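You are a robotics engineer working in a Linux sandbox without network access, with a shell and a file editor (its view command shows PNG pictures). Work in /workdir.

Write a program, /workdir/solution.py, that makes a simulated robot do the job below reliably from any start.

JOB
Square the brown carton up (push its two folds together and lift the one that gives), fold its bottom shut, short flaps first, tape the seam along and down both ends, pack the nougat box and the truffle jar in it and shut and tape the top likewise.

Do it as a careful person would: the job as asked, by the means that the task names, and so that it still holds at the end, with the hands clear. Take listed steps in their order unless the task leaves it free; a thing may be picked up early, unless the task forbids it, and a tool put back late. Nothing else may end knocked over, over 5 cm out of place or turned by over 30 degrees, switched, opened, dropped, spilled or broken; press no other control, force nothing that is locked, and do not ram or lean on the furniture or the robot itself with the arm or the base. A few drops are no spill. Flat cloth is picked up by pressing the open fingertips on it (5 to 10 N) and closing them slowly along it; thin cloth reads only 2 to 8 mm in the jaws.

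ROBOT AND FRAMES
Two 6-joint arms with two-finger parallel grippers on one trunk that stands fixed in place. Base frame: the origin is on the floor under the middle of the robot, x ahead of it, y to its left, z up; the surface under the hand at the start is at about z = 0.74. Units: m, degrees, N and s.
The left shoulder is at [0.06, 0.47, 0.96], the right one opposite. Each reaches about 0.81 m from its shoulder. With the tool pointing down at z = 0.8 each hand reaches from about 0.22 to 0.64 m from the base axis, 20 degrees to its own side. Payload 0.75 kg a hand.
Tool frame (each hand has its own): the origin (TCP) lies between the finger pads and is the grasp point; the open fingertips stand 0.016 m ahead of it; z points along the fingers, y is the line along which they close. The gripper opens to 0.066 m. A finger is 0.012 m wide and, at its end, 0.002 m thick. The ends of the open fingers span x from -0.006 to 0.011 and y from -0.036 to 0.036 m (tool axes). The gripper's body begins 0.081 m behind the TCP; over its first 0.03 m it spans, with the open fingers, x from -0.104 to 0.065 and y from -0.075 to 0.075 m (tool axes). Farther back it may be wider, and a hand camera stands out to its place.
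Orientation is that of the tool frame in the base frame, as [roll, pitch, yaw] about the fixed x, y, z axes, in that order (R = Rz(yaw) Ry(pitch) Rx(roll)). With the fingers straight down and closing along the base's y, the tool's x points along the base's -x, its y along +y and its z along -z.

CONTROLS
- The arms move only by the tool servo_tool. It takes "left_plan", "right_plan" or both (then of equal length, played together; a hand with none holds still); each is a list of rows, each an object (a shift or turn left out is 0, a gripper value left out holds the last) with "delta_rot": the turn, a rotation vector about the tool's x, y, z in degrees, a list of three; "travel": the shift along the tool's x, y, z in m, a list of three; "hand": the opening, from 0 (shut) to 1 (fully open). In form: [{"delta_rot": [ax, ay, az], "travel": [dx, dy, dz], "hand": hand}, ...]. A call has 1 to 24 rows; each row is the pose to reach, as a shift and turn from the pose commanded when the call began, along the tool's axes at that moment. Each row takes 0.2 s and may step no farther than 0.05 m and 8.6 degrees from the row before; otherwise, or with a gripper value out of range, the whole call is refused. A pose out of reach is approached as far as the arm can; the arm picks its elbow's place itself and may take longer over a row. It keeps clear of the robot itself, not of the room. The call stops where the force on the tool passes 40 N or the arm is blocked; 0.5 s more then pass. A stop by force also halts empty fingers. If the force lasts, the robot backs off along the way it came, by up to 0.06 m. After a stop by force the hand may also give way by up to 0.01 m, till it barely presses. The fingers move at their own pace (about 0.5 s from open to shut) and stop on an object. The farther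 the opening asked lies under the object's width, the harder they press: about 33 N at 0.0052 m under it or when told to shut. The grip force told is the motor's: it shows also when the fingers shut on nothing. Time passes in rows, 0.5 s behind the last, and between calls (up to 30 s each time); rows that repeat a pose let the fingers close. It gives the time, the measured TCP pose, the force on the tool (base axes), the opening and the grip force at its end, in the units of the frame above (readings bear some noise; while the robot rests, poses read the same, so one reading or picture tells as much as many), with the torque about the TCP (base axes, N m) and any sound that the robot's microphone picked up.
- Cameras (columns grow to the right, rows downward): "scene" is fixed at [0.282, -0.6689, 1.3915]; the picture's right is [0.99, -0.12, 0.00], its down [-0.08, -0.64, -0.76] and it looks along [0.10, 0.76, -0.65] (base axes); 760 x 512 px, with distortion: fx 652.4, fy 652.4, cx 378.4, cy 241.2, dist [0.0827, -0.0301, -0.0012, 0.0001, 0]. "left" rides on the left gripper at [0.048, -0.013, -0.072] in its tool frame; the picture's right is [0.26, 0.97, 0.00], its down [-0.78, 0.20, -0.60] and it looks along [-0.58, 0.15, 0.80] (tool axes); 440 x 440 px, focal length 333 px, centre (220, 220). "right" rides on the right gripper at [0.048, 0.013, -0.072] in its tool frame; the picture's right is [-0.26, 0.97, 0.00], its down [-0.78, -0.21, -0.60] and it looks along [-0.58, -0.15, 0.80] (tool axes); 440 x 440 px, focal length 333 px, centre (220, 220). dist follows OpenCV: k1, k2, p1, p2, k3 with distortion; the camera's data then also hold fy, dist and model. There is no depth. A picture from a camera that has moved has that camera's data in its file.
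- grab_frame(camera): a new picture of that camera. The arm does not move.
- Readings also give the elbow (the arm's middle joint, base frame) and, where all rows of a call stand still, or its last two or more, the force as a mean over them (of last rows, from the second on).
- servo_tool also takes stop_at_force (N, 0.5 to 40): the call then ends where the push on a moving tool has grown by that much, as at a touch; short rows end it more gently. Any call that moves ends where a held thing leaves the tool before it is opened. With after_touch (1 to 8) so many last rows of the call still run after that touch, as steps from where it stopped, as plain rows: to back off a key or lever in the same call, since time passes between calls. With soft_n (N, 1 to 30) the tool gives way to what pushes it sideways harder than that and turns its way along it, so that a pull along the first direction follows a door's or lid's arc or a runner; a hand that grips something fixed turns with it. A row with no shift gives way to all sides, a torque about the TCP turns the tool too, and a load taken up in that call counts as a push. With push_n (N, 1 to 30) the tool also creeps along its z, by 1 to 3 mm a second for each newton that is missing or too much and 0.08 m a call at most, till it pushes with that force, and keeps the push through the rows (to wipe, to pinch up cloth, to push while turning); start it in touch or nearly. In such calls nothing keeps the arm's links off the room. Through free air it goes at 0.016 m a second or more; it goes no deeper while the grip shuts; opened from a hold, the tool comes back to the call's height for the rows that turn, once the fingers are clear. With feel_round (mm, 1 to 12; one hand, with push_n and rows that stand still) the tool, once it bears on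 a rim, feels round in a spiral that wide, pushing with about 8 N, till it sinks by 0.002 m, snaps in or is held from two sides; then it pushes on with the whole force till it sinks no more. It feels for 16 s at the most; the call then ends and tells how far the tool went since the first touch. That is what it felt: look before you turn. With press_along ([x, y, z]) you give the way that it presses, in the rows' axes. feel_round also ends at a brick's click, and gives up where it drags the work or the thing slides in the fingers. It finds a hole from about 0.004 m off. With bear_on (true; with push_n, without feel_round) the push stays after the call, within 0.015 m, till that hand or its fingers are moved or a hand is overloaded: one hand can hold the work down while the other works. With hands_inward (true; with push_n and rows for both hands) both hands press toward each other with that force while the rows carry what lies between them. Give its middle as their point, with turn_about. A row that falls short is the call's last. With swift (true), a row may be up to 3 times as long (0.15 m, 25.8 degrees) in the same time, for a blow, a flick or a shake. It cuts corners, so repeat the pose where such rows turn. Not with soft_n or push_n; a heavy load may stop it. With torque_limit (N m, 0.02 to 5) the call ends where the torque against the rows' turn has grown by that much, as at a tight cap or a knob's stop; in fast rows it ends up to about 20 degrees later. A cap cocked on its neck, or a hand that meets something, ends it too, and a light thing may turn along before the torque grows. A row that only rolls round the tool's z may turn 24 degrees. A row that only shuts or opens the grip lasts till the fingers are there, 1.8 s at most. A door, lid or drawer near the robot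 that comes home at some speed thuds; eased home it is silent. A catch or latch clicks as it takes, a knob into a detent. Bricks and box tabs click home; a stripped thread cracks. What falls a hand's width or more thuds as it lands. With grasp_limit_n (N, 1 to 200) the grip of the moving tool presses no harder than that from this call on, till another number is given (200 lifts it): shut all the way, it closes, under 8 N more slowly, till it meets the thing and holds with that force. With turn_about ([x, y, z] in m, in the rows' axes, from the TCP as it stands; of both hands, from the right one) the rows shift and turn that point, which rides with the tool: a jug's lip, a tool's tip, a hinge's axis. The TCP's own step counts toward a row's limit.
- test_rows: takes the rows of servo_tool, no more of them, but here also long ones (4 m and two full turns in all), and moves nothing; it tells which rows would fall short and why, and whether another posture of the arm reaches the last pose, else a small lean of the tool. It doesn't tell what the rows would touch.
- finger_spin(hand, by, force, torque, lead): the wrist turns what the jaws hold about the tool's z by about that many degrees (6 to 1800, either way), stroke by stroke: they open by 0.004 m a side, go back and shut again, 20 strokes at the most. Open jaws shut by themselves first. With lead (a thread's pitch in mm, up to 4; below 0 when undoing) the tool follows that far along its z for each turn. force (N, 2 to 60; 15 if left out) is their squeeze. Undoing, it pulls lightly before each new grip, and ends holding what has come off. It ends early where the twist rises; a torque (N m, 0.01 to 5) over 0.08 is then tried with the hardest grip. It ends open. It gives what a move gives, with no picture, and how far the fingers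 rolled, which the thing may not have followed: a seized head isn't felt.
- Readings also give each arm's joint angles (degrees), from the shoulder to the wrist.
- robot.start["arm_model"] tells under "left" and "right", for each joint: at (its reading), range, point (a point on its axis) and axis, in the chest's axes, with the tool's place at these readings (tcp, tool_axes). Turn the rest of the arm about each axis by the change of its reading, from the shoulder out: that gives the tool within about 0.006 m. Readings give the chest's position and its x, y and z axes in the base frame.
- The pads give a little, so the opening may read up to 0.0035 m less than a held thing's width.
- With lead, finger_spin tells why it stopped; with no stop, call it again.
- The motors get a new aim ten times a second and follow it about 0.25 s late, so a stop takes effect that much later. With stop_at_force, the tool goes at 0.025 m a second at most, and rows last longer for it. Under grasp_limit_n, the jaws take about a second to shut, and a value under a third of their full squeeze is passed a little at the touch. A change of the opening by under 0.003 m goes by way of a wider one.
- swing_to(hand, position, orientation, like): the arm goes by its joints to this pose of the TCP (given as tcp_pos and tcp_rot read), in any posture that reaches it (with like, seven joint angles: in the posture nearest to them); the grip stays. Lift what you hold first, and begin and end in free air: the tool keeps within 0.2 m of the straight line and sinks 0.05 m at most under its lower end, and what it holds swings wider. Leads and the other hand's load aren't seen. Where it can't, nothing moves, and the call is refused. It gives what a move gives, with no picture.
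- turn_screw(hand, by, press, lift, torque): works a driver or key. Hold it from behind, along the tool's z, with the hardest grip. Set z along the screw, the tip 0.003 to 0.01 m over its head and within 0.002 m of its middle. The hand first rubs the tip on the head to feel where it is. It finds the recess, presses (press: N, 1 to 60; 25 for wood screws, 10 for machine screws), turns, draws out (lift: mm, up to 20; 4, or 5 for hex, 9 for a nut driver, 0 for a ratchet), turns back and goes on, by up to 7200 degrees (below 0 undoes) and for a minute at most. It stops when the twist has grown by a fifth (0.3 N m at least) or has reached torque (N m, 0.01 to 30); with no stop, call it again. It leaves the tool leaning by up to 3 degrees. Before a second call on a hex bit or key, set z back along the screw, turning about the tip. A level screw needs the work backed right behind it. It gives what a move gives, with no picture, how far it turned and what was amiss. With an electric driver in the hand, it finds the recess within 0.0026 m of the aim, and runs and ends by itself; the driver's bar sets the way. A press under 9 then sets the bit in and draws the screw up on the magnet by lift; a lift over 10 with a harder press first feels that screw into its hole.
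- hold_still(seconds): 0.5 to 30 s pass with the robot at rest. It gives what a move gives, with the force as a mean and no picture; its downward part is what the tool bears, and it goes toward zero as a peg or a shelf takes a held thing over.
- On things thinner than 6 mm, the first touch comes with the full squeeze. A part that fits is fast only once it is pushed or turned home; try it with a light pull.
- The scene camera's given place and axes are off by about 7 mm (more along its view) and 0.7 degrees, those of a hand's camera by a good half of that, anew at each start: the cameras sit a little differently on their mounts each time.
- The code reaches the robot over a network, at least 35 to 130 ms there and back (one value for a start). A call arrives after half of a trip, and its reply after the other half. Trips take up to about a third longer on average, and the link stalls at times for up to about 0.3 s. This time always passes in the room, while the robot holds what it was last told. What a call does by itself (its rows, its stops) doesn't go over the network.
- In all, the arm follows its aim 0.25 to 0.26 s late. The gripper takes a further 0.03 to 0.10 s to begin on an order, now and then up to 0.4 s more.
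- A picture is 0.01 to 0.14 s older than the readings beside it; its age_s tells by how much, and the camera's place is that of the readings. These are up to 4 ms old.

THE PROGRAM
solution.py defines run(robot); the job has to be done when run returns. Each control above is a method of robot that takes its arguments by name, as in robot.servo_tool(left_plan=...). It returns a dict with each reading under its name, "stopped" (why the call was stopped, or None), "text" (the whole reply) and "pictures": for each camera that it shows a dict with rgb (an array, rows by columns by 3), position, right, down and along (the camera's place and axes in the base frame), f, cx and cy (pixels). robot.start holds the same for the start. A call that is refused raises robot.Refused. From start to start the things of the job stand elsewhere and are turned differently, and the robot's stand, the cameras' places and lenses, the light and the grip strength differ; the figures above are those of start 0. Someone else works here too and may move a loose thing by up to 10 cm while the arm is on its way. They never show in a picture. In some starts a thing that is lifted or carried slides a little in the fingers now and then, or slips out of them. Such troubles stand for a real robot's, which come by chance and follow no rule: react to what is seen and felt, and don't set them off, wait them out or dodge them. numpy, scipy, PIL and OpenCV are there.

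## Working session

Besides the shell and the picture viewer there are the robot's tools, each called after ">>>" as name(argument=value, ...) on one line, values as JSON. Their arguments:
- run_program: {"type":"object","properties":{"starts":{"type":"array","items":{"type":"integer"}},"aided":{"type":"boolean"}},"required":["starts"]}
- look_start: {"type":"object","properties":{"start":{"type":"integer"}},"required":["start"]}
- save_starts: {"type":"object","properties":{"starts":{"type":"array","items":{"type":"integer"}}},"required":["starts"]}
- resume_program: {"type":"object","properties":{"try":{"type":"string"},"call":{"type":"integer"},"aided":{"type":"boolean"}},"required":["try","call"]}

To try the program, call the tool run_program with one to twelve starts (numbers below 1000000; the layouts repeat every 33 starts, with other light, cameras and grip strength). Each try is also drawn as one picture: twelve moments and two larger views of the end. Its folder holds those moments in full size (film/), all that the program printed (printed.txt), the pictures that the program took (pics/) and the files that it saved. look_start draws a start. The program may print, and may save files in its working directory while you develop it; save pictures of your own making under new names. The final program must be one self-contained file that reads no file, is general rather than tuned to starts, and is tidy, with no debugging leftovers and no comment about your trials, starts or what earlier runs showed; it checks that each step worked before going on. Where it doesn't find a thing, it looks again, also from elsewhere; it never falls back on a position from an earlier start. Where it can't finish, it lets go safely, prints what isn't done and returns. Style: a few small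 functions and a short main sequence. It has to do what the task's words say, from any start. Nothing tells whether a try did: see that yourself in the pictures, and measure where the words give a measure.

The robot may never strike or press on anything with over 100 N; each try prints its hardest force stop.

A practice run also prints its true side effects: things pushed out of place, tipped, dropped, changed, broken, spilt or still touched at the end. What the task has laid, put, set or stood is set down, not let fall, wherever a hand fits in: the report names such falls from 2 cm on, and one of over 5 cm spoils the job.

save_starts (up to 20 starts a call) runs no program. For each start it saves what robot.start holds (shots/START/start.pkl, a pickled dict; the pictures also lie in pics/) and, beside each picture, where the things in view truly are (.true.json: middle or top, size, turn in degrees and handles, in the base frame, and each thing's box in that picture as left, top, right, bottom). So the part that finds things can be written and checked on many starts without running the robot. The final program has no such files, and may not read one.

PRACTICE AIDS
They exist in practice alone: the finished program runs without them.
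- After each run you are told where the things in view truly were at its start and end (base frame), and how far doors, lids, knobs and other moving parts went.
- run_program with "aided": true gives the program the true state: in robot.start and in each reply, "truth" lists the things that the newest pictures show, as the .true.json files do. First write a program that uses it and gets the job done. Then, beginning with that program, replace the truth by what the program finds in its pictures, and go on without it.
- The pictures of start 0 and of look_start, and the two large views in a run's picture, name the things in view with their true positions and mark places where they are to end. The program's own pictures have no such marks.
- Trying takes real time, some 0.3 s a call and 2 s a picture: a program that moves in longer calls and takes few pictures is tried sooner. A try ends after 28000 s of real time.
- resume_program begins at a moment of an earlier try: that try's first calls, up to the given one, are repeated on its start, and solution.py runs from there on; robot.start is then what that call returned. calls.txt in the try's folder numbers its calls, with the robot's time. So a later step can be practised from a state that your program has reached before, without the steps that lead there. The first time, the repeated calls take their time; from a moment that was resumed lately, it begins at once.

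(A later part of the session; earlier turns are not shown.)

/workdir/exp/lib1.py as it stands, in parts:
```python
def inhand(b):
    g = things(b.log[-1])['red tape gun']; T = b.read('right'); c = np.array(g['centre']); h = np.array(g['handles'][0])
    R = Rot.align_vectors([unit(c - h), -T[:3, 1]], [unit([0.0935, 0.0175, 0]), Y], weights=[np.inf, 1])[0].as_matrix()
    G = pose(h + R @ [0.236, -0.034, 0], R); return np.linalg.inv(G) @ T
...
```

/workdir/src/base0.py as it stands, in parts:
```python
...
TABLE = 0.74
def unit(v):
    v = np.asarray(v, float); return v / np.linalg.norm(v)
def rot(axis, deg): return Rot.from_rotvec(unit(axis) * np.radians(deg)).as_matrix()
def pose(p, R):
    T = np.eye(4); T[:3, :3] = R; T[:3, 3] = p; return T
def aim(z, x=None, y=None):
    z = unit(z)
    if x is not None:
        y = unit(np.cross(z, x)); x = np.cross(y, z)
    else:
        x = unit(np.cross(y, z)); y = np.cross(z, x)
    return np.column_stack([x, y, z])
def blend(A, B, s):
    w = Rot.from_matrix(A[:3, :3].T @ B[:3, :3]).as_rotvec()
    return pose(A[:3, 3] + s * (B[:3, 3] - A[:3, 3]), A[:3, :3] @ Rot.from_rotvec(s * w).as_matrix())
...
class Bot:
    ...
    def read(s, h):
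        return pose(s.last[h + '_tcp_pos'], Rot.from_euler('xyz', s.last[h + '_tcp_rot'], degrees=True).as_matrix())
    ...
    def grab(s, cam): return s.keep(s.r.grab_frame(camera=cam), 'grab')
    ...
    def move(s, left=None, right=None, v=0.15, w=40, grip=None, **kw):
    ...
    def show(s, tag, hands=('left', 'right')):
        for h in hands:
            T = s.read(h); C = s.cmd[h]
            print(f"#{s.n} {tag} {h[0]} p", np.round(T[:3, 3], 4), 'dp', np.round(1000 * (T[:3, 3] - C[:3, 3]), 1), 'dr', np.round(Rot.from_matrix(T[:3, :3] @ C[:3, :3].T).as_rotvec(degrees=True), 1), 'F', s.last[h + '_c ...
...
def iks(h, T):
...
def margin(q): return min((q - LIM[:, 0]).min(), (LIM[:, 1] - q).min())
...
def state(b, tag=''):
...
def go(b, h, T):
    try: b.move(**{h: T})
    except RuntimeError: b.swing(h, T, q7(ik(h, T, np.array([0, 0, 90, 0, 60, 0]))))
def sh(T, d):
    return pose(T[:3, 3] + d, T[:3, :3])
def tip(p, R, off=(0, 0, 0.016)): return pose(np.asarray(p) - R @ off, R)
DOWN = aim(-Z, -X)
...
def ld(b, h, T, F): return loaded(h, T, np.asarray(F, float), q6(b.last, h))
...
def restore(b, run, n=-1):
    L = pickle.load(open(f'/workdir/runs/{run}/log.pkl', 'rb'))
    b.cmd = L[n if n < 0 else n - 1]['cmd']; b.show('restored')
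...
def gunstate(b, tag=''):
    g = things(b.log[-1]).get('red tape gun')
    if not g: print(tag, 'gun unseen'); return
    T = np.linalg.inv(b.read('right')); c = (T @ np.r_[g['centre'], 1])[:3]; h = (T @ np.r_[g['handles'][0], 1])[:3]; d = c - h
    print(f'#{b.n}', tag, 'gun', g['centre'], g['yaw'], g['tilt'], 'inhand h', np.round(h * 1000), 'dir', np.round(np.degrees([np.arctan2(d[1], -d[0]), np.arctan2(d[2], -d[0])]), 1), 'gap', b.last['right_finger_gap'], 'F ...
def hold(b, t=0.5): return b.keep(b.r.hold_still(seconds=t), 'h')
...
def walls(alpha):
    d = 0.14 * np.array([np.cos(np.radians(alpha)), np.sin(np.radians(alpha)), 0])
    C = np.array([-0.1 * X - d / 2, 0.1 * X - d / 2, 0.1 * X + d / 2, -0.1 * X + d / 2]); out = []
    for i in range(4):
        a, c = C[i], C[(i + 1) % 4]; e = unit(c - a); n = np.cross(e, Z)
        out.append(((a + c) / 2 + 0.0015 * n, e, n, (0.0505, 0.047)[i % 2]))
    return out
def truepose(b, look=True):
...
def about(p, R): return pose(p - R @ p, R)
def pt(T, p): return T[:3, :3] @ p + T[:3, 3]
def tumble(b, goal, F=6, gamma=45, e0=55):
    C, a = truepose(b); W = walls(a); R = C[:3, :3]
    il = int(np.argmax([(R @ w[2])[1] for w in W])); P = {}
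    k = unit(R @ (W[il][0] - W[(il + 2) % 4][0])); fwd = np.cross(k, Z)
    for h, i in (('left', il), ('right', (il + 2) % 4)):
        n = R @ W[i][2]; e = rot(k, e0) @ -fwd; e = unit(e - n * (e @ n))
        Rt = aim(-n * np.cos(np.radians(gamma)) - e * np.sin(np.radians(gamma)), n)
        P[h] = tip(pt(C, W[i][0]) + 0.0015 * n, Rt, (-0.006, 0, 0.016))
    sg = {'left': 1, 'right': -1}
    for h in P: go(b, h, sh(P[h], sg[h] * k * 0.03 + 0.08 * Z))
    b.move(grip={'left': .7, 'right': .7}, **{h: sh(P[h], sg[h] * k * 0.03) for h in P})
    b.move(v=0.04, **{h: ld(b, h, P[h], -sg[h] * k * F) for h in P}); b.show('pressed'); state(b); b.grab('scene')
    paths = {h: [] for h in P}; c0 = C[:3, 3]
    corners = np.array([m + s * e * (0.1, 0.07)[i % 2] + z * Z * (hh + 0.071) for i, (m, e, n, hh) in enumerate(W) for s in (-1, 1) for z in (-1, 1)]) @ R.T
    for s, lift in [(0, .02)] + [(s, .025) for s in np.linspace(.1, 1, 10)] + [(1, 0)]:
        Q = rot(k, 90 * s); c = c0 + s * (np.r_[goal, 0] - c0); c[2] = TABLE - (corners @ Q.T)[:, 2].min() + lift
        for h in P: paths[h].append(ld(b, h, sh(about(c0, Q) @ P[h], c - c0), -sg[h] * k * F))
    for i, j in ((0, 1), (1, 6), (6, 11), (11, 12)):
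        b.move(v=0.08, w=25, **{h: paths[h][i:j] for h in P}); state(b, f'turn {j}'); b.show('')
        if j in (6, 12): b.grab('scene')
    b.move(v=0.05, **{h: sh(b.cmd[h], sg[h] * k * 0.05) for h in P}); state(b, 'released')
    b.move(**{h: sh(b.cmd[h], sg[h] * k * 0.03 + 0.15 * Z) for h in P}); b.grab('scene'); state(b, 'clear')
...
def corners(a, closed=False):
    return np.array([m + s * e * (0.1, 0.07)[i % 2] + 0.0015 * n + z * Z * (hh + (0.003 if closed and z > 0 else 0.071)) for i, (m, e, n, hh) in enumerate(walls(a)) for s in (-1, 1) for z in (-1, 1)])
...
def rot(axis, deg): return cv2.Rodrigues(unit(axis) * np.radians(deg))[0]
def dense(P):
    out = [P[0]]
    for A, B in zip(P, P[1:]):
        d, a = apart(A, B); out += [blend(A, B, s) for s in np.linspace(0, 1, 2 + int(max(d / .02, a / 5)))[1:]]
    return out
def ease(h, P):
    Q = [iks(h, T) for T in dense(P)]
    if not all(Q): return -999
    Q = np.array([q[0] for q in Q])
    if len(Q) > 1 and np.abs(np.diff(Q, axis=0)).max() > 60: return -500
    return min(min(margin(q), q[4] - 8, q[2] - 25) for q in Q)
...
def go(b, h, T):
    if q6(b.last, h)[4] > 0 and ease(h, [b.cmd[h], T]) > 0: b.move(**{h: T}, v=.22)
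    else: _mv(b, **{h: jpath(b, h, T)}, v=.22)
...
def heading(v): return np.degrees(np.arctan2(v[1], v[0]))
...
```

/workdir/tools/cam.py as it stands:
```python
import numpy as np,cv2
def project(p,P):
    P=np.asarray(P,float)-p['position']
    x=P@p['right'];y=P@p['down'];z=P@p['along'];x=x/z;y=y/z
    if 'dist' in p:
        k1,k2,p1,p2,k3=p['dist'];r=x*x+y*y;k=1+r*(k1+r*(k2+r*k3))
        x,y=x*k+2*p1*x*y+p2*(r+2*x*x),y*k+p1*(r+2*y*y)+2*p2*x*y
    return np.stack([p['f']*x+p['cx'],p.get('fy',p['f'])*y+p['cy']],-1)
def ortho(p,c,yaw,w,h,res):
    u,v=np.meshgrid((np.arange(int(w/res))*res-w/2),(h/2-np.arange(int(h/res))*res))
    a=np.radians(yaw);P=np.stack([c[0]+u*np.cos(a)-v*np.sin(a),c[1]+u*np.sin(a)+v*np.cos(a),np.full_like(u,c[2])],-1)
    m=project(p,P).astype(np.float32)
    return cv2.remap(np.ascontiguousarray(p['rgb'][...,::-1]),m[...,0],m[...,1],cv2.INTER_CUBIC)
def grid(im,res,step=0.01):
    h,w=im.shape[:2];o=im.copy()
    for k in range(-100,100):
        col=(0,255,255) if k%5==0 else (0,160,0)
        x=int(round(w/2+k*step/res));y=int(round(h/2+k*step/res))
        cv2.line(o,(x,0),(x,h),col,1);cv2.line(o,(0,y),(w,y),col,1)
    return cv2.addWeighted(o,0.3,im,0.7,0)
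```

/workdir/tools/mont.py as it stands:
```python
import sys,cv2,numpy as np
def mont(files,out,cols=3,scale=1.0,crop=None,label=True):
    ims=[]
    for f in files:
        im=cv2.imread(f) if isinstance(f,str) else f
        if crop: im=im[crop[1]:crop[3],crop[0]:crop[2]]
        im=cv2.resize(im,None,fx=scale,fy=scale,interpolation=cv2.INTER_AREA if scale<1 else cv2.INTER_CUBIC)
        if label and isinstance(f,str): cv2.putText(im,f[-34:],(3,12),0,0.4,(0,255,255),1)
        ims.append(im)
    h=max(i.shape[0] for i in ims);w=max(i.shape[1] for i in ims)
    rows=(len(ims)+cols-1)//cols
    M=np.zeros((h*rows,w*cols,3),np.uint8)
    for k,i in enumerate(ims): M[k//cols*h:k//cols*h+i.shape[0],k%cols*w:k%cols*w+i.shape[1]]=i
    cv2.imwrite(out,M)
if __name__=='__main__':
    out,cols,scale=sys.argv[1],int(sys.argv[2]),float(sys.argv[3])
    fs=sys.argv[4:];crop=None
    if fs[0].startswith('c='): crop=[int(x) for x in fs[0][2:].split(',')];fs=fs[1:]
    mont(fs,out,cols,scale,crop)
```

>>> resume_program(try="runs/030_start26", call=185, aided=true)

```text
start 26: the program ran to its end; ended at 385 s after 83 calls; force stops 0; side effects: order gun is still touched; picture: runs/040_start26/film.png
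truly, at the start (base frame, m): brown carton middle [0.455, 0.02, 0.742], turned -90.0 degrees; nougat box middle [0.508, 0.251, 0.757], turned -147.0 degrees; brown carton inside top [0.41, 0.02, 0.813], turned -90.0 degrees; truffle jar middle [0.363, -0.264, 0.776], turned -54.0 degrees; brown carton back bottom flap middle [0.369, -0.12, 0.751], turned to 0.0 degrees (shut 90.0, open 0.0); brown carton left bottom flap middle [0.373, 0.05, 0.748], turned to 0.0 degrees (shut 90.0, open 0.0); brown carton front bottom flap middle [0.369, 0.02, 0.742], turned to 0.0 degrees (shut 90.0, open 0.0); brown carton left wall middle [0.455, 0.05, 0.748], turned to 2.0 degrees (shut 90.0, open 0.0); brown carton back wall middle [0.455, -0.12, 0.751], turned to 178.0 degrees (shut 90.0, open 0.0); brown carton right wall middle [0.455, -0.15, 0.744], turned to 2.0 degrees (shut 90.0, open 0.0); brown carton left top flap middle [0.537, 0.05, 0.748], turned to 0.0 degrees (shut 90.0, open 0.0); brown carton back top flap middle [0.541, -0.12, 0.751], turned to 0.0 degrees (shut 90.0, open 0.0); brown carton right top flap middle [0.537, -0.15, 0.744], turned to -0.0 degrees (shut 90.0, open 0.0); brown carton front top flap middle [0.541, 0.02, 0.742], turned to 0.0 degrees (shut 90.0, open 0.0); red tape gun middle [0.489, -0.416, 0.769], turned 10.0 degrees
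truly, at the end (base frame, m): brown carton middle [0.42, 0.047, 0.861], turned 156.0 degrees; nougat box middle [0.451, 0.496, 0.757], turned -178.0 degrees; brown carton inside top [0.391, -0.019, 0.906], turned 156.0 degrees; truffle jar middle [0.332, -0.545, 0.776], turned -56.0 degrees; red tape gun middle [0.373, -0.261, 1.113], turned -29.0 degrees; brown carton right bottom flap middle [0.33, 0.008, 0.908], turned to 90.0 degrees (shut 90.0, open 0.0); brown carton right wall middle [0.297, 0.022, 0.861], turned to 89.7 degrees (shut 90.0, open 0.0); brown carton front bottom flap middle [0.405, 0.014, 0.912], turned to 90.3 degrees (shut 90.0, open 0.0); brown carton back bottom flap middle [0.376, -0.052, 0.912], turned to 90.2 degrees (shut 90.0, open 0.0); brown carton right top flap middle [0.297, 0.022, 0.779], turned to -0.0 degrees (shut 90.0, open 0.0); brown carton back wall middle [0.361, -0.084, 0.861], turned to 90.3 degrees (shut 90.0, open 0.0); brown carton left bottom flap middle [0.451, -0.045, 0.908], turned to 90.0 degrees (shut 90.0, open 0.0); brown carton front top flap middle [0.419, 0.046, 0.775], turned to 1.0 degrees (shut 90.0, open 0.0); brown carton back top flap middle [0.361, -0.084, 0.775], turned to 0.5 degrees (shut 90.0, open 0.0); brown carton left wall middle [0.484, -0.06, 0.861], turned to 89.7 degrees (shut 90.0, open 0.0); brown carton left top flap middle [0.484, -0.06, 0.779], turned to 0.0 degrees (shut 90.0, open 0.0)
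truly, parts that move: brown carton back bottom flap turns from 90 (shut) to 0 (open) degrees: 0 at the start, -0.7 to 90.3 on the way, 90.2 at the end; brown carton left bottom flap turns from 90 (shut) to 0 (open) degrees: 0 at the start, 0 to 90.1 on the way, 90 at the end; brown carton front bottom flap turns from 90 (shut) to 0 (open) degrees: 0 at the start, -7.1 to 90.4 on the way, 90.3 at the end; brown carton left wall turns from 90 (shut) to 0 (open) degrees: 2 at the start, 2 to 89.8 on the way, 89.7 at the end; brown carton back wall turns from 90 (shut) to 0 (open) degrees: 178 at the start, 90.2 to 178 on the way, 90.3 at the end; brown carton right wall turns from 90 (shut) to 0 (open) degrees: 2 at the start, 2 to 89.8 on the way, 89.7 at the end; brown carton left top flap turns from 90 (shut) to 0 (open) degrees: 0 at the start, 0 to 0 on the way, 0 at the end; brown carton back top flap turns from 90 (shut) to 0 (open) degrees: 0 at the start, -0.7 to 1.4 on the way, 0.5 at the end
```

```bash
cd /workdir && d=$(ls -d runs/* | tail -1); cut -c1-220 $d/out.txt | head -50; python3 tools/mont.py view/a.jpg 4 1.0 c=0,40,440,400 $(ls $d/pics/*.png | tail -n 8)
```

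```text
#0 restored l p [0.4529 0.3661 1.0301] dp [ 0.7  0.5 -5.3] dr [-1.   0.5  0.2] F [11.3, -0.3, 0.1] gap 0.066
#0 restored r p [ 0.3785 -0.106   1.0272] dp [-5.3  7.6 -8.2] dr [-0.7  0.5  0.6] F [5.2, 4.7, -2.5] gap 0.066
best right (1, -1, 35, np.float64(-102.05793545775839)) 29
#8 t=272 shifted Bf=-7 Bl=82 Br=84 a=87.2 ([0.411, 0.044, 0.861], 156.0, 90) 
#16 t=286 long Bb=90 Bf=90 Bl=90 Br=90 Tf=2 a=89.8 ([0.419, 0.049, 0.861], 156.0, 90) 
#19 t=294 let go Bb=51 Bf=51 Bl=87 Br=86 Tf=1 a=89.8 ([0.418, 0.048, 0.861], 156.0, 90) 
RESUME 31
#46 t=330  Bb=90 Bf=90 Bl=90 Br=90 Tf=1 a=89.7 ([0.419, 0.048, 0.861], 156.0, 90) 
#47 0.125 -0.045 98 (0, 0) roller [116.  -4. -45.] th 98 yaw -2 beta 49 a -195 gap 0.0216 F [-13. -15. -10.] Mn -0.13 box [ -0.   1. -52.] 156 
#48 0.098 -0.04 98 (-4, 0) roller [114.  -5. -61.] th 93 yaw -2 beta 49 a -197 gap 0.0223 F [15. 14. -2.] Mn -0.71 box [ -0.   1. -52.] 156 
#49 0.098 0.0 98 (-4, 2) roller [113.   2.  -0.] th 91 yaw 1 beta 51 a -196 gap 0.0223 F [ 3. -2. -3.] Mn -0.49 box [ -0.   1. -52.] 156 rip, rip
#50 0.105 0.025 95 (-1, 3) roller [93.  6. 29.] th 94 yaw 1 beta 50 a -197 gap 0.0216 F [ -6. -10.  -8.] Mn 0.06 box [ -0.   1. -52.] 156 
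#51 0.08 0.025 80 (0, 3) roller [76.  6. 16.] th 80 yaw -0 beta 51 a -196 gap 0.0216 F [ 8. 19.  3.] Mn 0.24 box [ -0.   1. -52.] 156 
#52 0.07 0.012 70 (0, -5) roller [74.  4. 11.] th 68 yaw 0 beta 51 a -197 gap 0.0216 F [ 2. 11.  9.] Mn -0.12 box [ -0.   1. -52.] 156 rip
#53 0.02 0.012 70 (-1, -6) roller [27.  2. 11.] th 67 yaw 0 beta 50 a -196 gap 0.0216 F [ 2. 10. 10.] Mn -0.40 box [ -0.   1. -52.] 156 rip
#60 t=355  Bb=90 Bf=90 Bl=90 Br=90 Tf=1 a=89.7 ([0.419, 0.048, 0.861], 156.0, 90) 
RESUME 60
#61 -0.04 0.012 55 (-1, -6) roller [-39.  -0.  10.] th 52 yaw 0 beta 51 a -197 gap 0.0219 F [ 2. -6. -1.] Mn -0.13 box [ -0.   1. -52.] 156 rip, rip
#62 -0.095 0.012 38 (-1, -6) roller [-97.  -4.  11.] th 35 yaw -0 beta 50 a -195 gap 0.0219 F [ 6. -9. -3.] Mn -0.01 box [ -0.   1. -52.] 156 rip, rip
#64 -0.125 0.012 35 (0, 0) roller [-130.   -1.   10.] th 35 yaw 0 beta 50 a -196 gap 0.0216 F [  8. -13.  -6.] Mn 0.51 box [ -0.   1. -52.] 156 
#65 -0.12 -0.008 35 (0, 0) roller [-127.    1.   -3.] th 35 yaw 0 beta 50 a -196 gap 0.0216 F [-2.  2.  0.] Mn 0.36 box [ -0.   1. -52.] 156 
#67 -0.1 -0.008 35 (4, 0) roller [-117.    0.  -11.] th 35 yaw -0 beta 49 a -196 gap 0.0216 F [-14.  12.  -1.] Mn 0.43 box [ -0.   1. -52.] 156 rip
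#68 -0.1 -0.03 35 (4, -2) roller [-116.    1.  -11.] th 33 yaw 0 beta 48 a -195 gap 0.0216 F [-13.   6.   8.] Mn -0.22 box [ -0.   1. -52.] 156 
#69 -0.1 -0.055 35 (4, -2) roller [-115.    4.  -66.] th 41 yaw 1 beta 50 a -195 gap 0.023 F [-5.  3.  0.] Mn 0.42 box [  2.   0. -52.] 156 rip
#71 -0.105 -0.055 50 (4, 0) roller [-122.    4.  -70.] th 54 yaw -0 beta 50 a -195 gap 0.0228 F [-10.  12.  -4.] Mn 0.34 box [  2.   0. -52.] 156 
#72 -0.105 -0.055 65 (4, 0) roller [-138.    4.  -62.] th 70 yaw -0 beta 49 a -196 gap 0.0228 F [-11.  11.   1.] Mn 0.50 box [  2.   0. -52.] 156 
#74 -0.11 -0.055 80 (4, 0) roller [-153.    4.  -48.] th 86 yaw -0 beta 48 a -196 gap 0.0228 F [-8.  3.  3.] Mn 0.63 box [  2.   0. -52.] 156 
#76 -0.15 -0.045 80 (0, 0) roller [-163.   -4.  -48.] th 83 yaw -1 beta 50 a -197 gap 0.0223 F [  3. -12.  -8.] Mn 0.15 box [  2.   0. -52.] 156 
#77 t=378  Bb=90 Bf=90 Bl=90 Br=90 a=89.7 ([0.42, 0.047, 0.861], 156.0, 90) 
#83 t=385  Bb=90 Bf=90 Bl=90 Br=90 a=89.7 ([0.42, 0.047, 0.861], 156.0, 90) 
```

View /workdir/view/a.jpg

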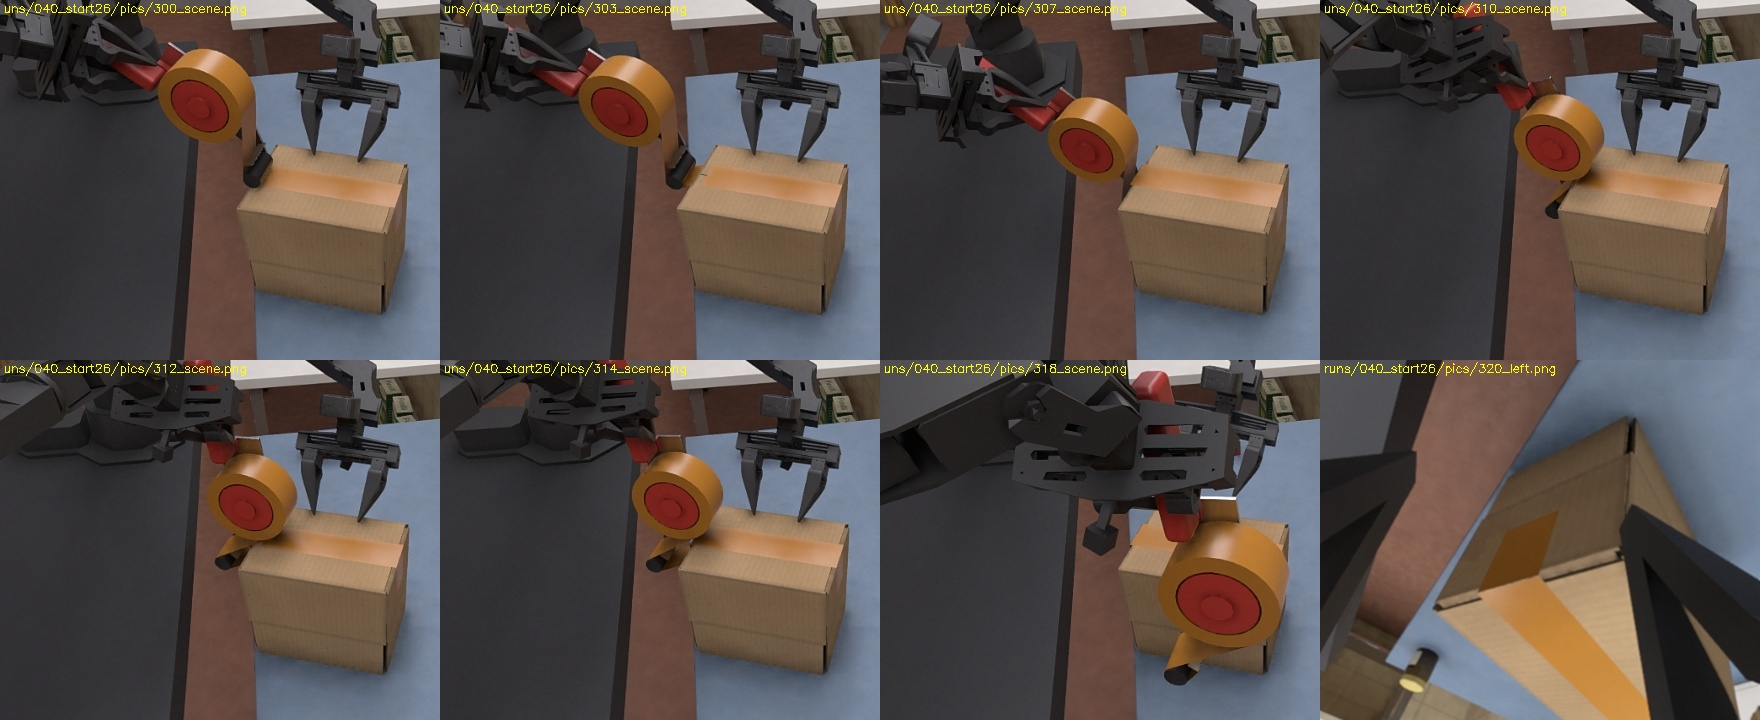

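```bash
cd /workdir && cat >> exp/lib1.py <<'E'
def putgun(b, yaw=-7):
    hold(b); H = inhand(b); beta = np.degrees(np.arcsin(H[0, 2])); Rg = rot(Z, yaw); G = pose(np.array([.489, -.416, .769]) + Rg @ [0.1425, -0.0515, 0], Rg)
    Rt = Rg @ rot(Y, -18) @ DOWN @ rot(Z, 180); piv = pt(G, [.012, 0, -.029])
    P = [pose(pt(about(piv, rot(Rg[:, 1], t)) @ G, H[:3, 3]), Rt) for t in np.linspace(beta - 18, 0, 6)]
    go(b, 'right', sh(P[0], .06 * Z)); b.move(right=P[0], v=.06); b.move(right=P[1:] + [sh(P[-1], .004 * Z)], v=.05); b.grab('right'); hold(b); gunstate(b, 'down'); b.show('', ['right'])
    b.move(grip={'right': .7}); b.move(right=sh(b.cmd['right'], .15 * Z)); gunstate(b, 'left')
def tumble(b, goal, F=6, gamma=45, e0=45):
    b.grab('scene'); C, a = truepose(b); W = walls(a); R = C[:3, :3]
    il = int(np.argmax([(R @ w[2])[1] for w in W])); P = {}
    k = unit(R @ (W[il][0] - W[(il + 2) % 4][0])); fwd = np.cross(k, Z)
    for h, i in (('left', il), ('right', (il + 2) % 4)):
        n = R @ W[i][2]; e = rot(k, e0) @ -fwd; e = unit(e - n * (e @ n))
        Rt = aim(-n * np.cos(np.radians(gamma)) - e * np.sin(np.radians(gamma)), n)
        P[h] = tip(pt(C, W[i][0] - .01 * Z) + 0.0015 * n, Rt, (-0.006, 0, 0.016))
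    sg = {'left': 1, 'right': -1}; paths = {h: [] for h in P}; c0 = C[:3, 3]; K = corners(a, True) @ R.T
    for s, lift in [(0, .02)] + [(s, .025) for s in np.linspace(.1, 1, 10)] + [(1, 0)]:
        Q = rot(k, 90 * s); c = c0 + s * (np.r_[goal, 0] - c0); c[2] = TABLE - (K @ Q.T)[:, 2].min() + lift
        for h in P: paths[h].append(sh(about(c0, Q) @ P[h], c - c0))
    for h in P: print(h, ease(h, paths[h]), np.round(iks(h, paths[h][0])[:1]), np.round(iks(h, paths[h][-1])[:1]))
    paths = {h: [ld(b, h, T, -sg[h] * k * F) for T in paths[h]] for h in P}
    for h in P: go(b, h, sh(P[h], sg[h] * k * 0.05 + 0.1 * Z))
    b.move(grip={'left': .7, 'right': .7}, **{h: sh(P[h], sg[h] * k * 0.03) for h in P})
    b.move(v=0.04, **{h: ld(b, h, P[h], -sg[h] * k * F) for h in P}); b.show('pressed'); state(b); b.grab('scene')
    for i, j in ((0, 1), (1, 6), (6, 11), (11, 12)):
        b.move(v=0.08, w=25, **{h: paths[h][i:j] for h in P}); state(b, f'turn {j}')
        if j in (6, 12): b.grab('scene')
    b.move(v=0.05, **{h: sh(b.cmd[h], sg[h] * k * 0.05) for h in P}); state(b, 'released')
    b.move(**{h: sh(b.cmd[h], sg[h] * k * 0.03 + 0.1 * Z) for h in P}); state(b, 'clear')
E
cat > exp/e20.py <<'E'
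def main(b):
    restore(b, '040_start26'); b.grab('right'); putgun(b); print('RESUME', b.n)
    tumble(b, [.385, -.02]); tumble(b, [.385, -.02]); b.grab('scene')
E
cat src/base0.py exp/lib1.py exp/e20.py > solution.py; tail -1 runs/040_start26/calls.txt
```

```text
268 385.4 s grab_frame
```

>>> resume_program(try="runs/040_start26", call=267, aided=true)

```text
start 26: the program ran to its end; ended at 389 s after 4 calls; force stops 0; side effects: none; picture: runs/041_start26/film.png
truly, at the start (base frame, m): brown carton middle [0.455, 0.02, 0.742], turned -90.0 degrees; nougat box middle [0.508, 0.251, 0.757], turned -147.0 degrees; brown carton inside top [0.41, 0.02, 0.813], turned -90.0 degrees; truffle jar middle [0.363, -0.264, 0.776], turned -54.0 degrees; brown carton back bottom flap middle [0.369, -0.12, 0.751], turned to 0.0 degrees (shut 90.0, open 0.0); brown carton left bottom flap middle [0.373, 0.05, 0.748], turned to 0.0 degrees (shut 90.0, open 0.0); brown carton front bottom flap middle [0.369, 0.02, 0.742], turned to 0.0 degrees (shut 90.0, open 0.0); brown carton left wall middle [0.455, 0.05, 0.748], turned to 2.0 degrees (shut 90.0, open 0.0); brown carton back wall middle [0.455, -0.12, 0.751], turned to 178.0 degrees (shut 90.0, open 0.0); brown carton right wall middle [0.455, -0.15, 0.744], turned to 2.0 degrees (shut 90.0, open 0.0); brown carton left top flap middle [0.537, 0.05, 0.748], turned to 0.0 degrees (shut 90.0, open 0.0); brown carton back top flap middle [0.541, -0.12, 0.751], turned to 0.0 degrees (shut 90.0, open 0.0); brown carton right top flap middle [0.537, -0.15, 0.744], turned to -0.0 degrees (shut 90.0, open 0.0); brown carton front top flap middle [0.541, 0.02, 0.742], turned to 0.0 degrees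 (shut 90.0, open 0.0); red tape gun middle [0.489, -0.416, 0.769], turned 10.0 degrees
truly, at the end (base frame, m): brown carton middle [0.42, 0.047, 0.861], turned 156.0 degrees; nougat box middle [0.451, 0.496, 0.757], turned -178.0 degrees; brown carton inside top [0.391, -0.019, 0.906], turned 156.0 degrees; truffle jar middle [0.332, -0.545, 0.776], turned -56.0 degrees; brown carton right bottom flap middle [0.33, 0.008, 0.908], turned to 90.0 degrees (shut 90.0, open 0.0); brown carton right wall middle [0.297, 0.022, 0.861], turned to 89.7 degrees (shut 90.0, open 0.0); brown carton front bottom flap middle [0.405, 0.014, 0.912], turned to 90.3 degrees (shut 90.0, open 0.0); brown carton back bottom flap middle [0.376, -0.052, 0.912], turned to 90.2 degrees (shut 90.0, open 0.0); brown carton right top flap middle [0.297, 0.022, 0.779], turned to -0.0 degrees (shut 90.0, open 0.0); brown carton back wall middle [0.361, -0.084, 0.861], turned to 90.3 degrees (shut 90.0, open 0.0); brown carton left bottom flap middle [0.451, -0.045, 0.908], turned to 90.0 degrees (shut 90.0, open 0.0); brown carton front top flap middle [0.419, 0.046, 0.775], turned to 1.0 degrees (shut 90.0, open 0.0); brown carton back top flap middle [0.361, -0.084, 0.775], turned to 0.5 degrees (shut 90.0, open 0.0); brown carton left wall middle [0.484, -0.06, 0.861], turned to 89.7 degrees (shut 90.0, open 0.0); brown carton left top flap middle [0.484, -0.06, 0.779], turned to 0.0 degrees (shut 90.0, open 0.0); red tape gun middle [0.65, -0.26, 0.769], turned 162.0 degrees
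truly, parts that move: brown carton back bottom flap turns from 90 (shut) to 0 (open) degrees: 0 at the start, -0.7 to 90.3 on the way, 90.2 at the end; brown carton left bottom flap turns from 90 (shut) to 0 (open) degrees: 0 at the start, 0 to 90.1 on the way, 90 at the end; brown carton front bottom flap turns from 90 (shut) to 0 (open) degrees: 0 at the start, -7.1 to 90.4 on the way, 90.3 at the end; brown carton left wall turns from 90 (shut) to 0 (open) degrees: 2 at the start, 2 to 89.8 on the way, 89.7 at the end; brown carton back wall turns from 90 (shut) to 0 (open) degrees: 178 at the start, 90.2 to 178 on the way, 90.3 at the end; brown carton right wall turns from 90 (shut) to 0 (open) degrees: 2 at the start, 2 to 89.8 on the way, 89.7 at the end; brown carton left top flap turns from 90 (shut) to 0 (open) degrees: 0 at the start, 0 to 0 on the way, 0 at the end; brown carton back top flap turns from 90 (shut) to 0 (open) degrees: 0 at the start, -0.7 to 1.4 on the way, 0.5 at the end
```

```bash
cd /workdir && d=$(ls -d runs/* | tail -1); cut -c1-220 $d/out.txt | head -50; python3 tools/mont.py view/a.jpg 4 .9 c=60,40,560,440 $(ls $d/pics/*scene.png | tail -n 8)
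```

```text
#0 restored l p [0.2705 0.1113 0.966 ] dp [-0.4 -2.6 -4.3] dr [-0.3 -0.2 -0. ] F [6.3, -7.4, -1.2] gap 0.066
#0 restored r p [ 0.3532 -0.2448  1.1651] dp [-0.9  6.5 -7.6] dr [-0.4  1.3 -0. ] F [7.6, 4.9, -0.3] gap 0.0223
STOPPED 3 stopped in row 9 (right hand): the held thing left the tool; the commanded pose is now the measured one
#4 stop l p [0.271  0.1115 0.9657] dp [ 0.1 -2.4 -4.6] dr [-0.3 -0.5  0. ] F [3.1, -4.0, 2.4] gap 0.066
#4 stop r p [ 0.4018 -0.3235  1.0655] dp [0. 0. 0.] dr [0. 0. 0.] F [1.8, 0.5, -4.4] gap 0.0
v=.06); b.move(right=P[1:] + [sh(P[-1], .004 * Z)], v=.05); b.grab('right'); hold(b); gunstate(b, 'down'); b.show('', ['right'])
    ~~^^^^^^^^^^^^^^^^^^^^^^^^^^^^^^^
  File "solution.py", line 269, in go
    if q6(b.last, h)[4] > 0 and ease(h, [b.cmd[h], T]) > 0: b.move(**{h: T}, v=.22)
                                                            ~~~~~~^^^^^^^^^^^^^^^^^
  File "solution.py", line 132, in _move
    return _mv(s, left, right, **kw)
  File "solution.py", line 68, in move
    if 'stop_at_force' not in kw: s.grab('scene'); s.show('stop'); raise ValueError('stopped')
                                                                   ^^^^^^^^^^^^^^^^^^^^^^^^^^^
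ValueError: stopped
```

View /workdir/view/a.jpg

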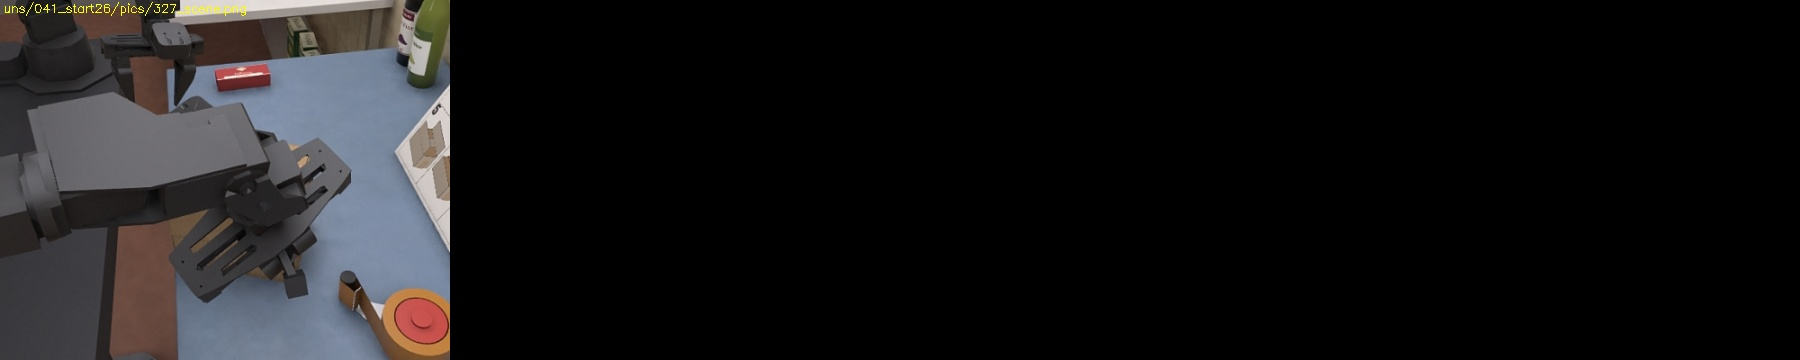

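```bash
cd /workdir && python3 - <<'E'
s=open('exp/lib1.py').read()
s=s.replace("    go(b, 'right', sh(P[0], .06 * Z)); b.move(right=P[0], v=.06);","    A = b.cmd['right']\n    for u in np.linspace(0, 1, 9)[1:]: b.move(right=blend(A, sh(P[0], .06 * Z), u)); gunstate(b)\n    b.move(right=P[0], v=.06);")
open('exp/lib1.py','w').write(s)
E
cat src/base0.py exp/lib1.py exp/e20.py > solution.py
```

```text
(no output)
```

>>> resume_program(try="runs/040_start26", call=267, aided=true)

```text
start 26: the program ran to its end; ended at 410 s after 19 calls; force stops 0; side effects: none; picture: runs/042_start26/film.png
truly, at the start (base frame, m): brown carton middle [0.455, 0.02, 0.742], turned -90.0 degrees; nougat box middle [0.508, 0.251, 0.757], turned -147.0 degrees; brown carton inside top [0.41, 0.02, 0.813], turned -90.0 degrees; truffle jar middle [0.363, -0.264, 0.776], turned -54.0 degrees; brown carton back bottom flap middle [0.369, -0.12, 0.751], turned to 0.0 degrees (shut 90.0, open 0.0); brown carton left bottom flap middle [0.373, 0.05, 0.748], turned to 0.0 degrees (shut 90.0, open 0.0); brown carton front bottom flap middle [0.369, 0.02, 0.742], turned to 0.0 degrees (shut 90.0, open 0.0); brown carton left wall middle [0.455, 0.05, 0.748], turned to 2.0 degrees (shut 90.0, open 0.0); brown carton back wall middle [0.455, -0.12, 0.751], turned to 178.0 degrees (shut 90.0, open 0.0); brown carton right wall middle [0.455, -0.15, 0.744], turned to 2.0 degrees (shut 90.0, open 0.0); brown carton left top flap middle [0.537, 0.05, 0.748], turned to 0.0 degrees (shut 90.0, open 0.0); brown carton back top flap middle [0.541, -0.12, 0.751], turned to 0.0 degrees (shut 90.0, open 0.0); brown carton right top flap middle [0.537, -0.15, 0.744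], turned to -0.0 degrees (shut 90.0, open 0.0); brown carton front top flap middle [0.541, 0.02, 0.742], turned to 0.0 degrees (shut 90.0, open 0.0); red tape gun middle [0.489, -0.416, 0.769], turned 10.0 degrees
truly, at the end (base frame, m): brown carton middle [0.42, 0.047, 0.861], turned 156.0 degrees; nougat box middle [0.451, 0.496, 0.757], turned -178.0 degrees; brown carton inside top [0.391, -0.019, 0.906], turned 156.0 degrees; truffle jar middle [0.332, -0.545, 0.776], turned -56.0 degrees; brown carton back bottom flap middle [0.376, -0.052, 0.912], turned to 90.2 degrees (shut 90.0, open 0.0); brown carton front bottom flap middle [0.405, 0.014, 0.912], turned to 90.3 degrees (shut 90.0, open 0.0); brown carton back wall middle [0.361, -0.084, 0.861], turned to 90.3 degrees (shut 90.0, open 0.0); brown carton right bottom flap middle [0.33, 0.008, 0.908], turned to 90.0 degrees (shut 90.0, open 0.0); brown carton left bottom flap middle [0.451, -0.045, 0.908], turned to 90.0 degrees (shut 90.0, open 0.0); brown carton right wall middle [0.297, 0.022, 0.861], turned to 89.7 degrees (shut 90.0, open 0.0); brown carton back top flap middle [0.361, -0.084, 0.775], turned to 0.5 degrees (shut 90.0, open 0.0); brown carton left wall middle [0.484, -0.06, 0.861], turned to 89.7 degrees (shut 90.0, open 0.0); brown carton right top flap middle [0.297, 0.022, 0.779], turned to -0.0 degrees (shut 90.0, open 0.0); brown carton left top flap middle [0.484, -0.06, 0.779], turned to 0.0 degrees (shut 90.0, open 0.0); red tape gun middle [0.485, -0.411, 0.769], turned -8.0 degrees; leaflet middle [0.824, -0.05, 0.873], turned -90.0 degrees
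truly, parts that move: brown carton back bottom flap turns from 90 (shut) to 0 (open) degrees: 0 at the start, 0 to 90.2 on the way, 90.2 at the end; brown carton left bottom flap turns from 90 (shut) to 0 (open) degrees: 0 at the start, 0 to 90 on the way, 90 at the end; brown carton front bottom flap turns from 90 (shut) to 0 (open) degrees: 0 at the start, 0 to 90.3 on the way, 90.3 at the end; brown carton left wall turns from 90 (shut) to 0 (open) degrees: 2 at the start, 2 to 89.7 on the way, 89.7 at the end; brown carton back wall turns from 90 (shut) to 0 (open) degrees: 178 at the start, 90.3 to 178 on the way, 90.3 at the end; brown carton right wall turns from 90 (shut) to 0 (open) degrees: 2 at the start, 2 to 89.7 on the way, 89.7 at the end; brown carton left top flap turns from 90 (shut) to 0 (open) degrees: 0 at the start, 0 to 0 on the way, 0 at the end; brown carton back top flap turns from 90 (shut) to 0 (open) degrees: 0 at the start, 0 to 0.5 on the way, 0.5 at the end
```

```bash
cd /workdir && d=$(ls -d runs/* | tail -1); cut -c1-220 $d/out.txt | head -50; python3 tools/mont.py view/a.jpg 4 .8 c=60,40,560,440 $(ls $d/pics/*scene.png | tail -n 8)
```

```text
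#0 restored l p [0.2705 0.1113 0.966 ] dp [-0.4 -2.6 -4.3] dr [-0.3 -0.2 -0. ] F [6.3, -7.4, -1.2] gap 0.066
#0 restored r p [ 0.3532 -0.2448  1.1651] dp [-0.9  6.5 -7.6] dr [-0.4  1.3 -0. ] F [7.6, 4.9, -0.3] gap 0.0223
#3  gun [0.389, -0.288, 1.095] -38.0 84 inhand h [-20.  -3. -34.] dir [-169.2  129.6] gap 0.0223 F [0.1, 0.5, -0.7] M [0.1, 0.06, -0.03] 
#4  gun [0.41, -0.309, 1.068] -41.0 76 inhand h [-21.  -3. -34.] dir [-169.4  129.5] gap 0.0223 F [-0.6, 0.4, -1.5] M [0.21, 0.05, -0.09] 
#5  gun [0.431, -0.329, 1.041] -37.0 69 inhand h [-20.  -3. -35.] dir [-168.9  128.6] gap 0.0223 F [-0.1, 0.6, -0.6] M [0.2, 0.13, -0.01] 
#6  gun [0.451, -0.349, 1.016] -33.0 62 inhand h [-19.  -4. -34.] dir [-169.2  128.6] gap 0.0221 F [0.6, -1.0, -0.6] M [0.11, 0.44, 0.01] 
#7  gun [0.47, -0.366, 0.989] -28.0 54 inhand h [-19.  -3. -35.] dir [-168.   128.1] gap 0.0221 F [0.1, 0.0, 0.1] M [0.09, 0.45, 0.04] 
#8  gun [0.488, -0.382, 0.961] -23.0 46 inhand h [-19.  -3. -35.] dir [-168.3  127.8] gap 0.0221 F [1.0, 0.7, 0.0] M [0.09, 0.47, 0.02] 
#9  gun [0.505, -0.399, 0.931] -17.0 39 inhand h [-19.  -3. -34.] dir [-168.8  127.7] gap 0.0221 F [0.7, 0.2, 0.7] M [0.02, 0.48, -0.03] 
#10  gun [0.521, -0.416, 0.902] -10.0 35 inhand h [-19.  -3. -34.] dir [-167.5  127.7] gap 0.0221 F [0.7, 0.1, 0.4] M [-0.01, 0.46, -0.07] 
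#14 down gun [0.485, -0.411, 0.77] -8.0 1 inhand h [-40.  -0. -14.] dir [-169.3  160.9] gap 0.0216 F [2.6, 0.4, 2.4] M [-0.3, -0.01, -0.16] 
#14  r p [ 0.4324 -0.4215  0.7703] dp [-0.3  6.7  3.4] dr [ 0.5 -0.5 -0.1] F [2.6, 0.4, 2.4] gap 0.0216
#16 left gun [0.485, -0.411, 0.769] -8.0 0 inhand h [-74.  -0. 123.] dir [-170.2  163.1] gap 0.0458 F [0.9, -0.2, -5.8] M [-0.02, -0.16, 0.08] 
RESUME 16
left -500 [[ 36.  29. 108. 101.  37. 176.]] [[ 32.  70.  30.  54. 107. -59.]]
right -500 [[  63.   18.  128. -125.   35.   94.]] [[ 32.  30. 115.  87.  54. -83.]]
^^^^^^^^^^^^^^^^^^^^^^^^^^^^^^^^^
  File "solution.py", line 131, in _move
    if p is not None: check(s, h, p)
                      ~~~~~^^^^^^^^^
  File "solution.py", line 125, in check
    if n is None or np.abs(n - q).max() > 40: raise RuntimeError(f'unreachable {h} {np.round(blend(A, B, s)[:3, 3], 3)} {np.round(q)} {np.round(iks(h, blend(A, B, s)))}')
                                              ^^^^^^^^^^^^^^^^^^^^^^^^^^^^^^^^^^^^^^^^^^^^^^^^^^^^^^^^^^^^^^^^^^^^^^^^^^^^^^^^^^^^^^^^^^^^^^^^^^^^^^^^^^^^^^^^^^^^^^^^^^^^
RuntimeError: unreachable left [0.438 0.101 0.906] [  30.   22.  108.   89.   41. -173.] [[  30.   24.  109.   92.   40. -177.]
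 [  30.   24.  109.  -88.  -40.    3.]]
```

```bash
cd /workdir && cat > exp/an6.py <<'E'
exec(open('/workdir/src/base0.py').read())
def sc(h,P):
    Q=[iks(h,T) for T in dense(P)]
    if not all(Q): return (-999,-999)
    o=[]
    for k in (0,1):
        q=np.array([x[k] for x in Q])
        o.append(-500 if np.abs(np.diff(q,axis=0)).max()>60 else int(min(min(margin(x),abs(x[4])-8,x[2]-25) for x in q)))
    return o
def path(h,hd,dr,cam,t0=22,c=(.385,-.02)):
    k=rot(Z,hd+90)@X; n=k*(1 if h=='left' else -1); out=[]
    for s in np.linspace(0,1,19):
        Q=rot(k,180*s*dr); R=Q@aim(-n,Z*cam)@rot(Y,-cam*t0*np.cos(np.pi*s))
        out.append(tip(np.r_[c,.828+.08*np.sin(np.pi*s)**.5 if 0<s<1 else .828]+n*.073,R))
    return [sh(out[0],n*.03+.1*Z)]+out+[sh(out[-1],n*.03+.1*Z)]
for hd in (-24,-10,0):
  for dr in (1,-1):
    print(hd,dr,{h:{cam:sc(h,path(h,hd,dr,cam)) for cam in (1,-1)} for h in ('left','right')})
for h in('left','right'):
  for cam in(1,-1): print(h,cam,np.round(iks(h,path(h,-24,1,cam)[1])).ravel())
E
python3 exp/an6.py
```

```text
-24 1 {'left': {1: [-500, 12], -1: [15, -500]}, 'right': {1: [-500, 4], -1: [0, -500]}}
-24 -1 {'left': {1: [15, -500], -1: [-500, 12]}, 'right': {1: [0, -500], -1: [-500, 4]}}
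-10 1 {'left': {1: [-500, 24], -1: [26, -500]}, 'right': {1: [-500, 16], -1: [16, -500]}}
-10 -1 {'left': {1: [26, -500], -1: [-500, 24]}, 'right': {1: [16, -500], -1: [-500, 16]}}
0 1 {'left': {1: [-500, 28], -1: [28, -500]}, 'right': {1: [-500, 25], -1: [25, -500]}}
0 -1 {'left': {1: [28, -500], -1: [-500, 28]}, 'right': {1: [25, -500], -1: [-500, 25]}}
left 1 [  29.   51.   80.   76.   72.   53.   29.   51.   80. -104.  -72. -127.]
left -1 [  29.   51.   80.   76.   72. -127.   29.   51.   80. -104.  -72.   53.]
right 1 [  43.   29.  132.  152.   51.    9.   43.   29.  132.  -28.  -51. -171.]
right -1 [  43.   29.  132.  152.   51. -171.   43.   29.  132.  -28.  -51.    9.]
```

```bash
cd /workdir && cat > exp/an7.py <<'E'
import sys,glob; sys.path.insert(0,'/workdir/tools')
exec(open('/workdir/src/base0.py').read())
from cam import *
from mont import mont
ims=[]
for s in range(33):
    st=pickle.load(open(f'shots/{s}/start.pkl','rb')); p=st['pictures']['scene']; T={}
    for f in glob.glob(f'shots/{s}/pics/*.true.json'): T.update({t['name']:t for t in json.load(open(f))['things']})
    xs=np.arange(.1,.5,.002); ys=np.arange(-.45,.45,.01); P=np.stack(np.meshgrid(xs,ys,[.74],indexing='ij'),-1)[:,:,0]
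    m=project(p,P).astype(np.float32); im=cv2.remap(p['rgb'],m[...,0],m[...,1],cv2.INTER_LINEAR).astype(float)
    blue=(im[...,2]-im[...,0]>18); e=[xs[np.argmax(blue[:,j])] for j in range(len(ys)) if blue[:,j].any()]
    f=lambda n:(T[n]['centre'][:2],int(T[n]['yaw'])) if n in T else None
    c=T['brown carton']; cc=np.round(np.array(c['centre'][:2])+.07*(rot(Z,c['yaw'])@X)[:2],2).tolist()
    print(s,'edge %.2f'%np.percentile(e,15),'C',cc,int(c['yaw']),'L',f('leaflet'),'G',f('red tape gun'),'J',f('truffle jar') and f('truffle jar')[0],'N',f('nougat box'),[(n,t['centre'][:2]) for n,t in T.items() if not any(k in n for k in('carton','leaflet','gun','truffle','nougat')) and 'centre' in t])
E
python3 exp/an7.py | tr -d '[](),' | sed 's/0\././g'
```

```text
0 edge .18 C .36 -.02 -84 L .649 .077 -79 G None J .445 -.289 N .363 .304 71 
1 edge .21 C .41 -.14 -97 L None G .409 -.489 7 J .292 -.325 N .44 .227 145 
2 edge .24 C .44 -.01 -12 L .772 -.094 -87 G .438 -.462 6 J .295 -.324 N .422 .269 134 Traceback (most recent call last):
  File "/workdir/exp/an7.py", line 13, in <module>
    c=T['brown carton']; cc=np.round(np.array(c['centre'][:2])+.07*(rot(Z,c['yaw'])@X)[:2],2).tolist()
      ~^^^^^^^^^^^^^^^^
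KeyError: 'brown carton'
```

```bash
cd /workdir && python3 - <<'E'
s=open('exp/an7.py').read()
s=s.replace("c=T['brown carton']; cc=np.round(np.array(c['centre'][:2])+.07*(rot(Z,c['yaw'])@X)[:2],2).tolist()","b=type('B',(),{'log':[{'truth':list(T.values())}]})(); C=truepose(b,False)[0]; cc=np.round(C[:2,3],2).tolist(); c={'yaw':heading(C[:3,0])}")
open('exp/an7.py','w').write(s)
E
python3 exp/an7.py | tr -d '[](),' | sed 's/0\././g'
```

```text
0 edge .18 C .36 -.02 -83 L .649 .077 -79 G None J .445 -.289 N .363 .304 71 
1 edge .21 C .41 -.14 -97 L None G .409 -.489 7 J .292 -.325 N .44 .227 145 
2 edge .24 C .44 -.01 -12 L .772 -.094 -87 G .438 -.462 6 J .295 -.324 N .422 .269 134 
3 edge .10 C .32 .1 -72 L .691 .002 -77 G .5 -.335 0 J .403 -.203 N .391 .363 -78 'white wine bottle' .787 .52
4 edge .17 C .33 .01 -65 L .702 .0 -95 G .399 -.411 17 J .334 -.243 N .369 .284 -163 
5 edge .22 C .4 -.01 -56 L None G None J .31 -.167 N .52 .377 -58 
6 edge .27 C .45 .04 -74 L None G None J .356 -.245 N .515 .321 102 
7 edge .28 C .46 -.1 -90 L None G None J .402 -.317 N .426 .117 6 
8 edge .26 C .41 -.03 -89 L None G .489 -.416 10 J .457 -.275 N .508 .234 47 
9 edge .27 C .47 -.07 -103 L None G .5 -.403 12 J .351 -.26 N .489 .26 167 
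10 edge .32 C .47 -.14 -59 L None G .538 -.49 5 J .587 -.317 N .584 .269 -153 
11 edge .21 C .35 -.04 -90 L None G .413 -.442 -5 J .293 -.256 N .409 .255 -92 
12 edge .27 C .44 -.08 -93 L None G None J .439 -.283 N .356 .296 -23 
13 edge .23 C .39 -.15 -111 L .666 -.051 -92 G .455 -.506 -13 J .315 -.356 N .408 .182 118 
14 edge .26 C .46 -.05 -89 L None G .489 -.416 10 J .421 -.276 N .456 .289 119 
15 edge .27 C .47 -.04 -114 L None G None J .368 -.279 N .524 .26 122 
16 edge .27 C .43 .09 -94 L None G .463 -.297 23 J .392 -.125 N .471 .322 14 
17 edge .21 C .47 -.11 -63 L None G .472 -.488 25 J .366 -.317 N .325 .174 11 
18 edge .22 C .41 -.09 -100 L None G .559 -.374 17 J .339 -.288 N .325 .279 73 
19 edge .33 C .46 -.0 -102 L .761 -.063 -94 G .532 -.413 19 J .458 -.254 N .469 .273 -144 
20 edge .22 C .38 -.02 -70 L None G .447 -.306 4 J .497 -.188 N .548 .319 -113 
21 edge .21 C .34 .02 -93 L .744 .051 -71 G .423 -.411 24 J .343 -.231 N .395 .375 -117 
22 edge .23 C .47 .05 -71 L None G .423 -.293 4 J .352 -.163 N .411 .352 -63 
23 edge .31 C .45 .02 -86 L None G .54 -.32 -8 J .514 -.182 N .528 .405 -125 
24 edge .23 C .43 .13 -12 L None G .514 -.241 20 J .371 -.068 N .394 .418 -79 
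25 edge .25 C .42 -.0 -77 L None G .487 -.365 3 J .482 -.209 N .511 .275 19 
26 edge .26 C .45 -.05 -89 L None G .489 -.416 10 J .363 -.264 N .508 .251 -147 
27 edge .27 C .46 -.05 -89 L None G .489 -.416 10 J .416 -.271 N .49 .179 -26 
28 edge .22 C .4 .0 -90 L None G .439 -.366 10 J .406 -.21 N .414 .23 32 
29 edge .18 C .31 .09 -108 L .629 .105 -92 G .486 -.329 -10 J .341 -.164 N .362 .368 -83 'white wine bottle' .787 .47
30 edge .25 C .39 -.06 -102 L None G None J .409 -.283 N .54 .197 -167 
31 edge .18 C .37 .01 6 L .683 .137 -76 G .489 -.337 24 J .346 -.15 N .333 .308 -80 
32 edge .21 C .4 -.0 -89 L None G .439 -.366 10 J .386 -.215 N .415 .232 177 
```

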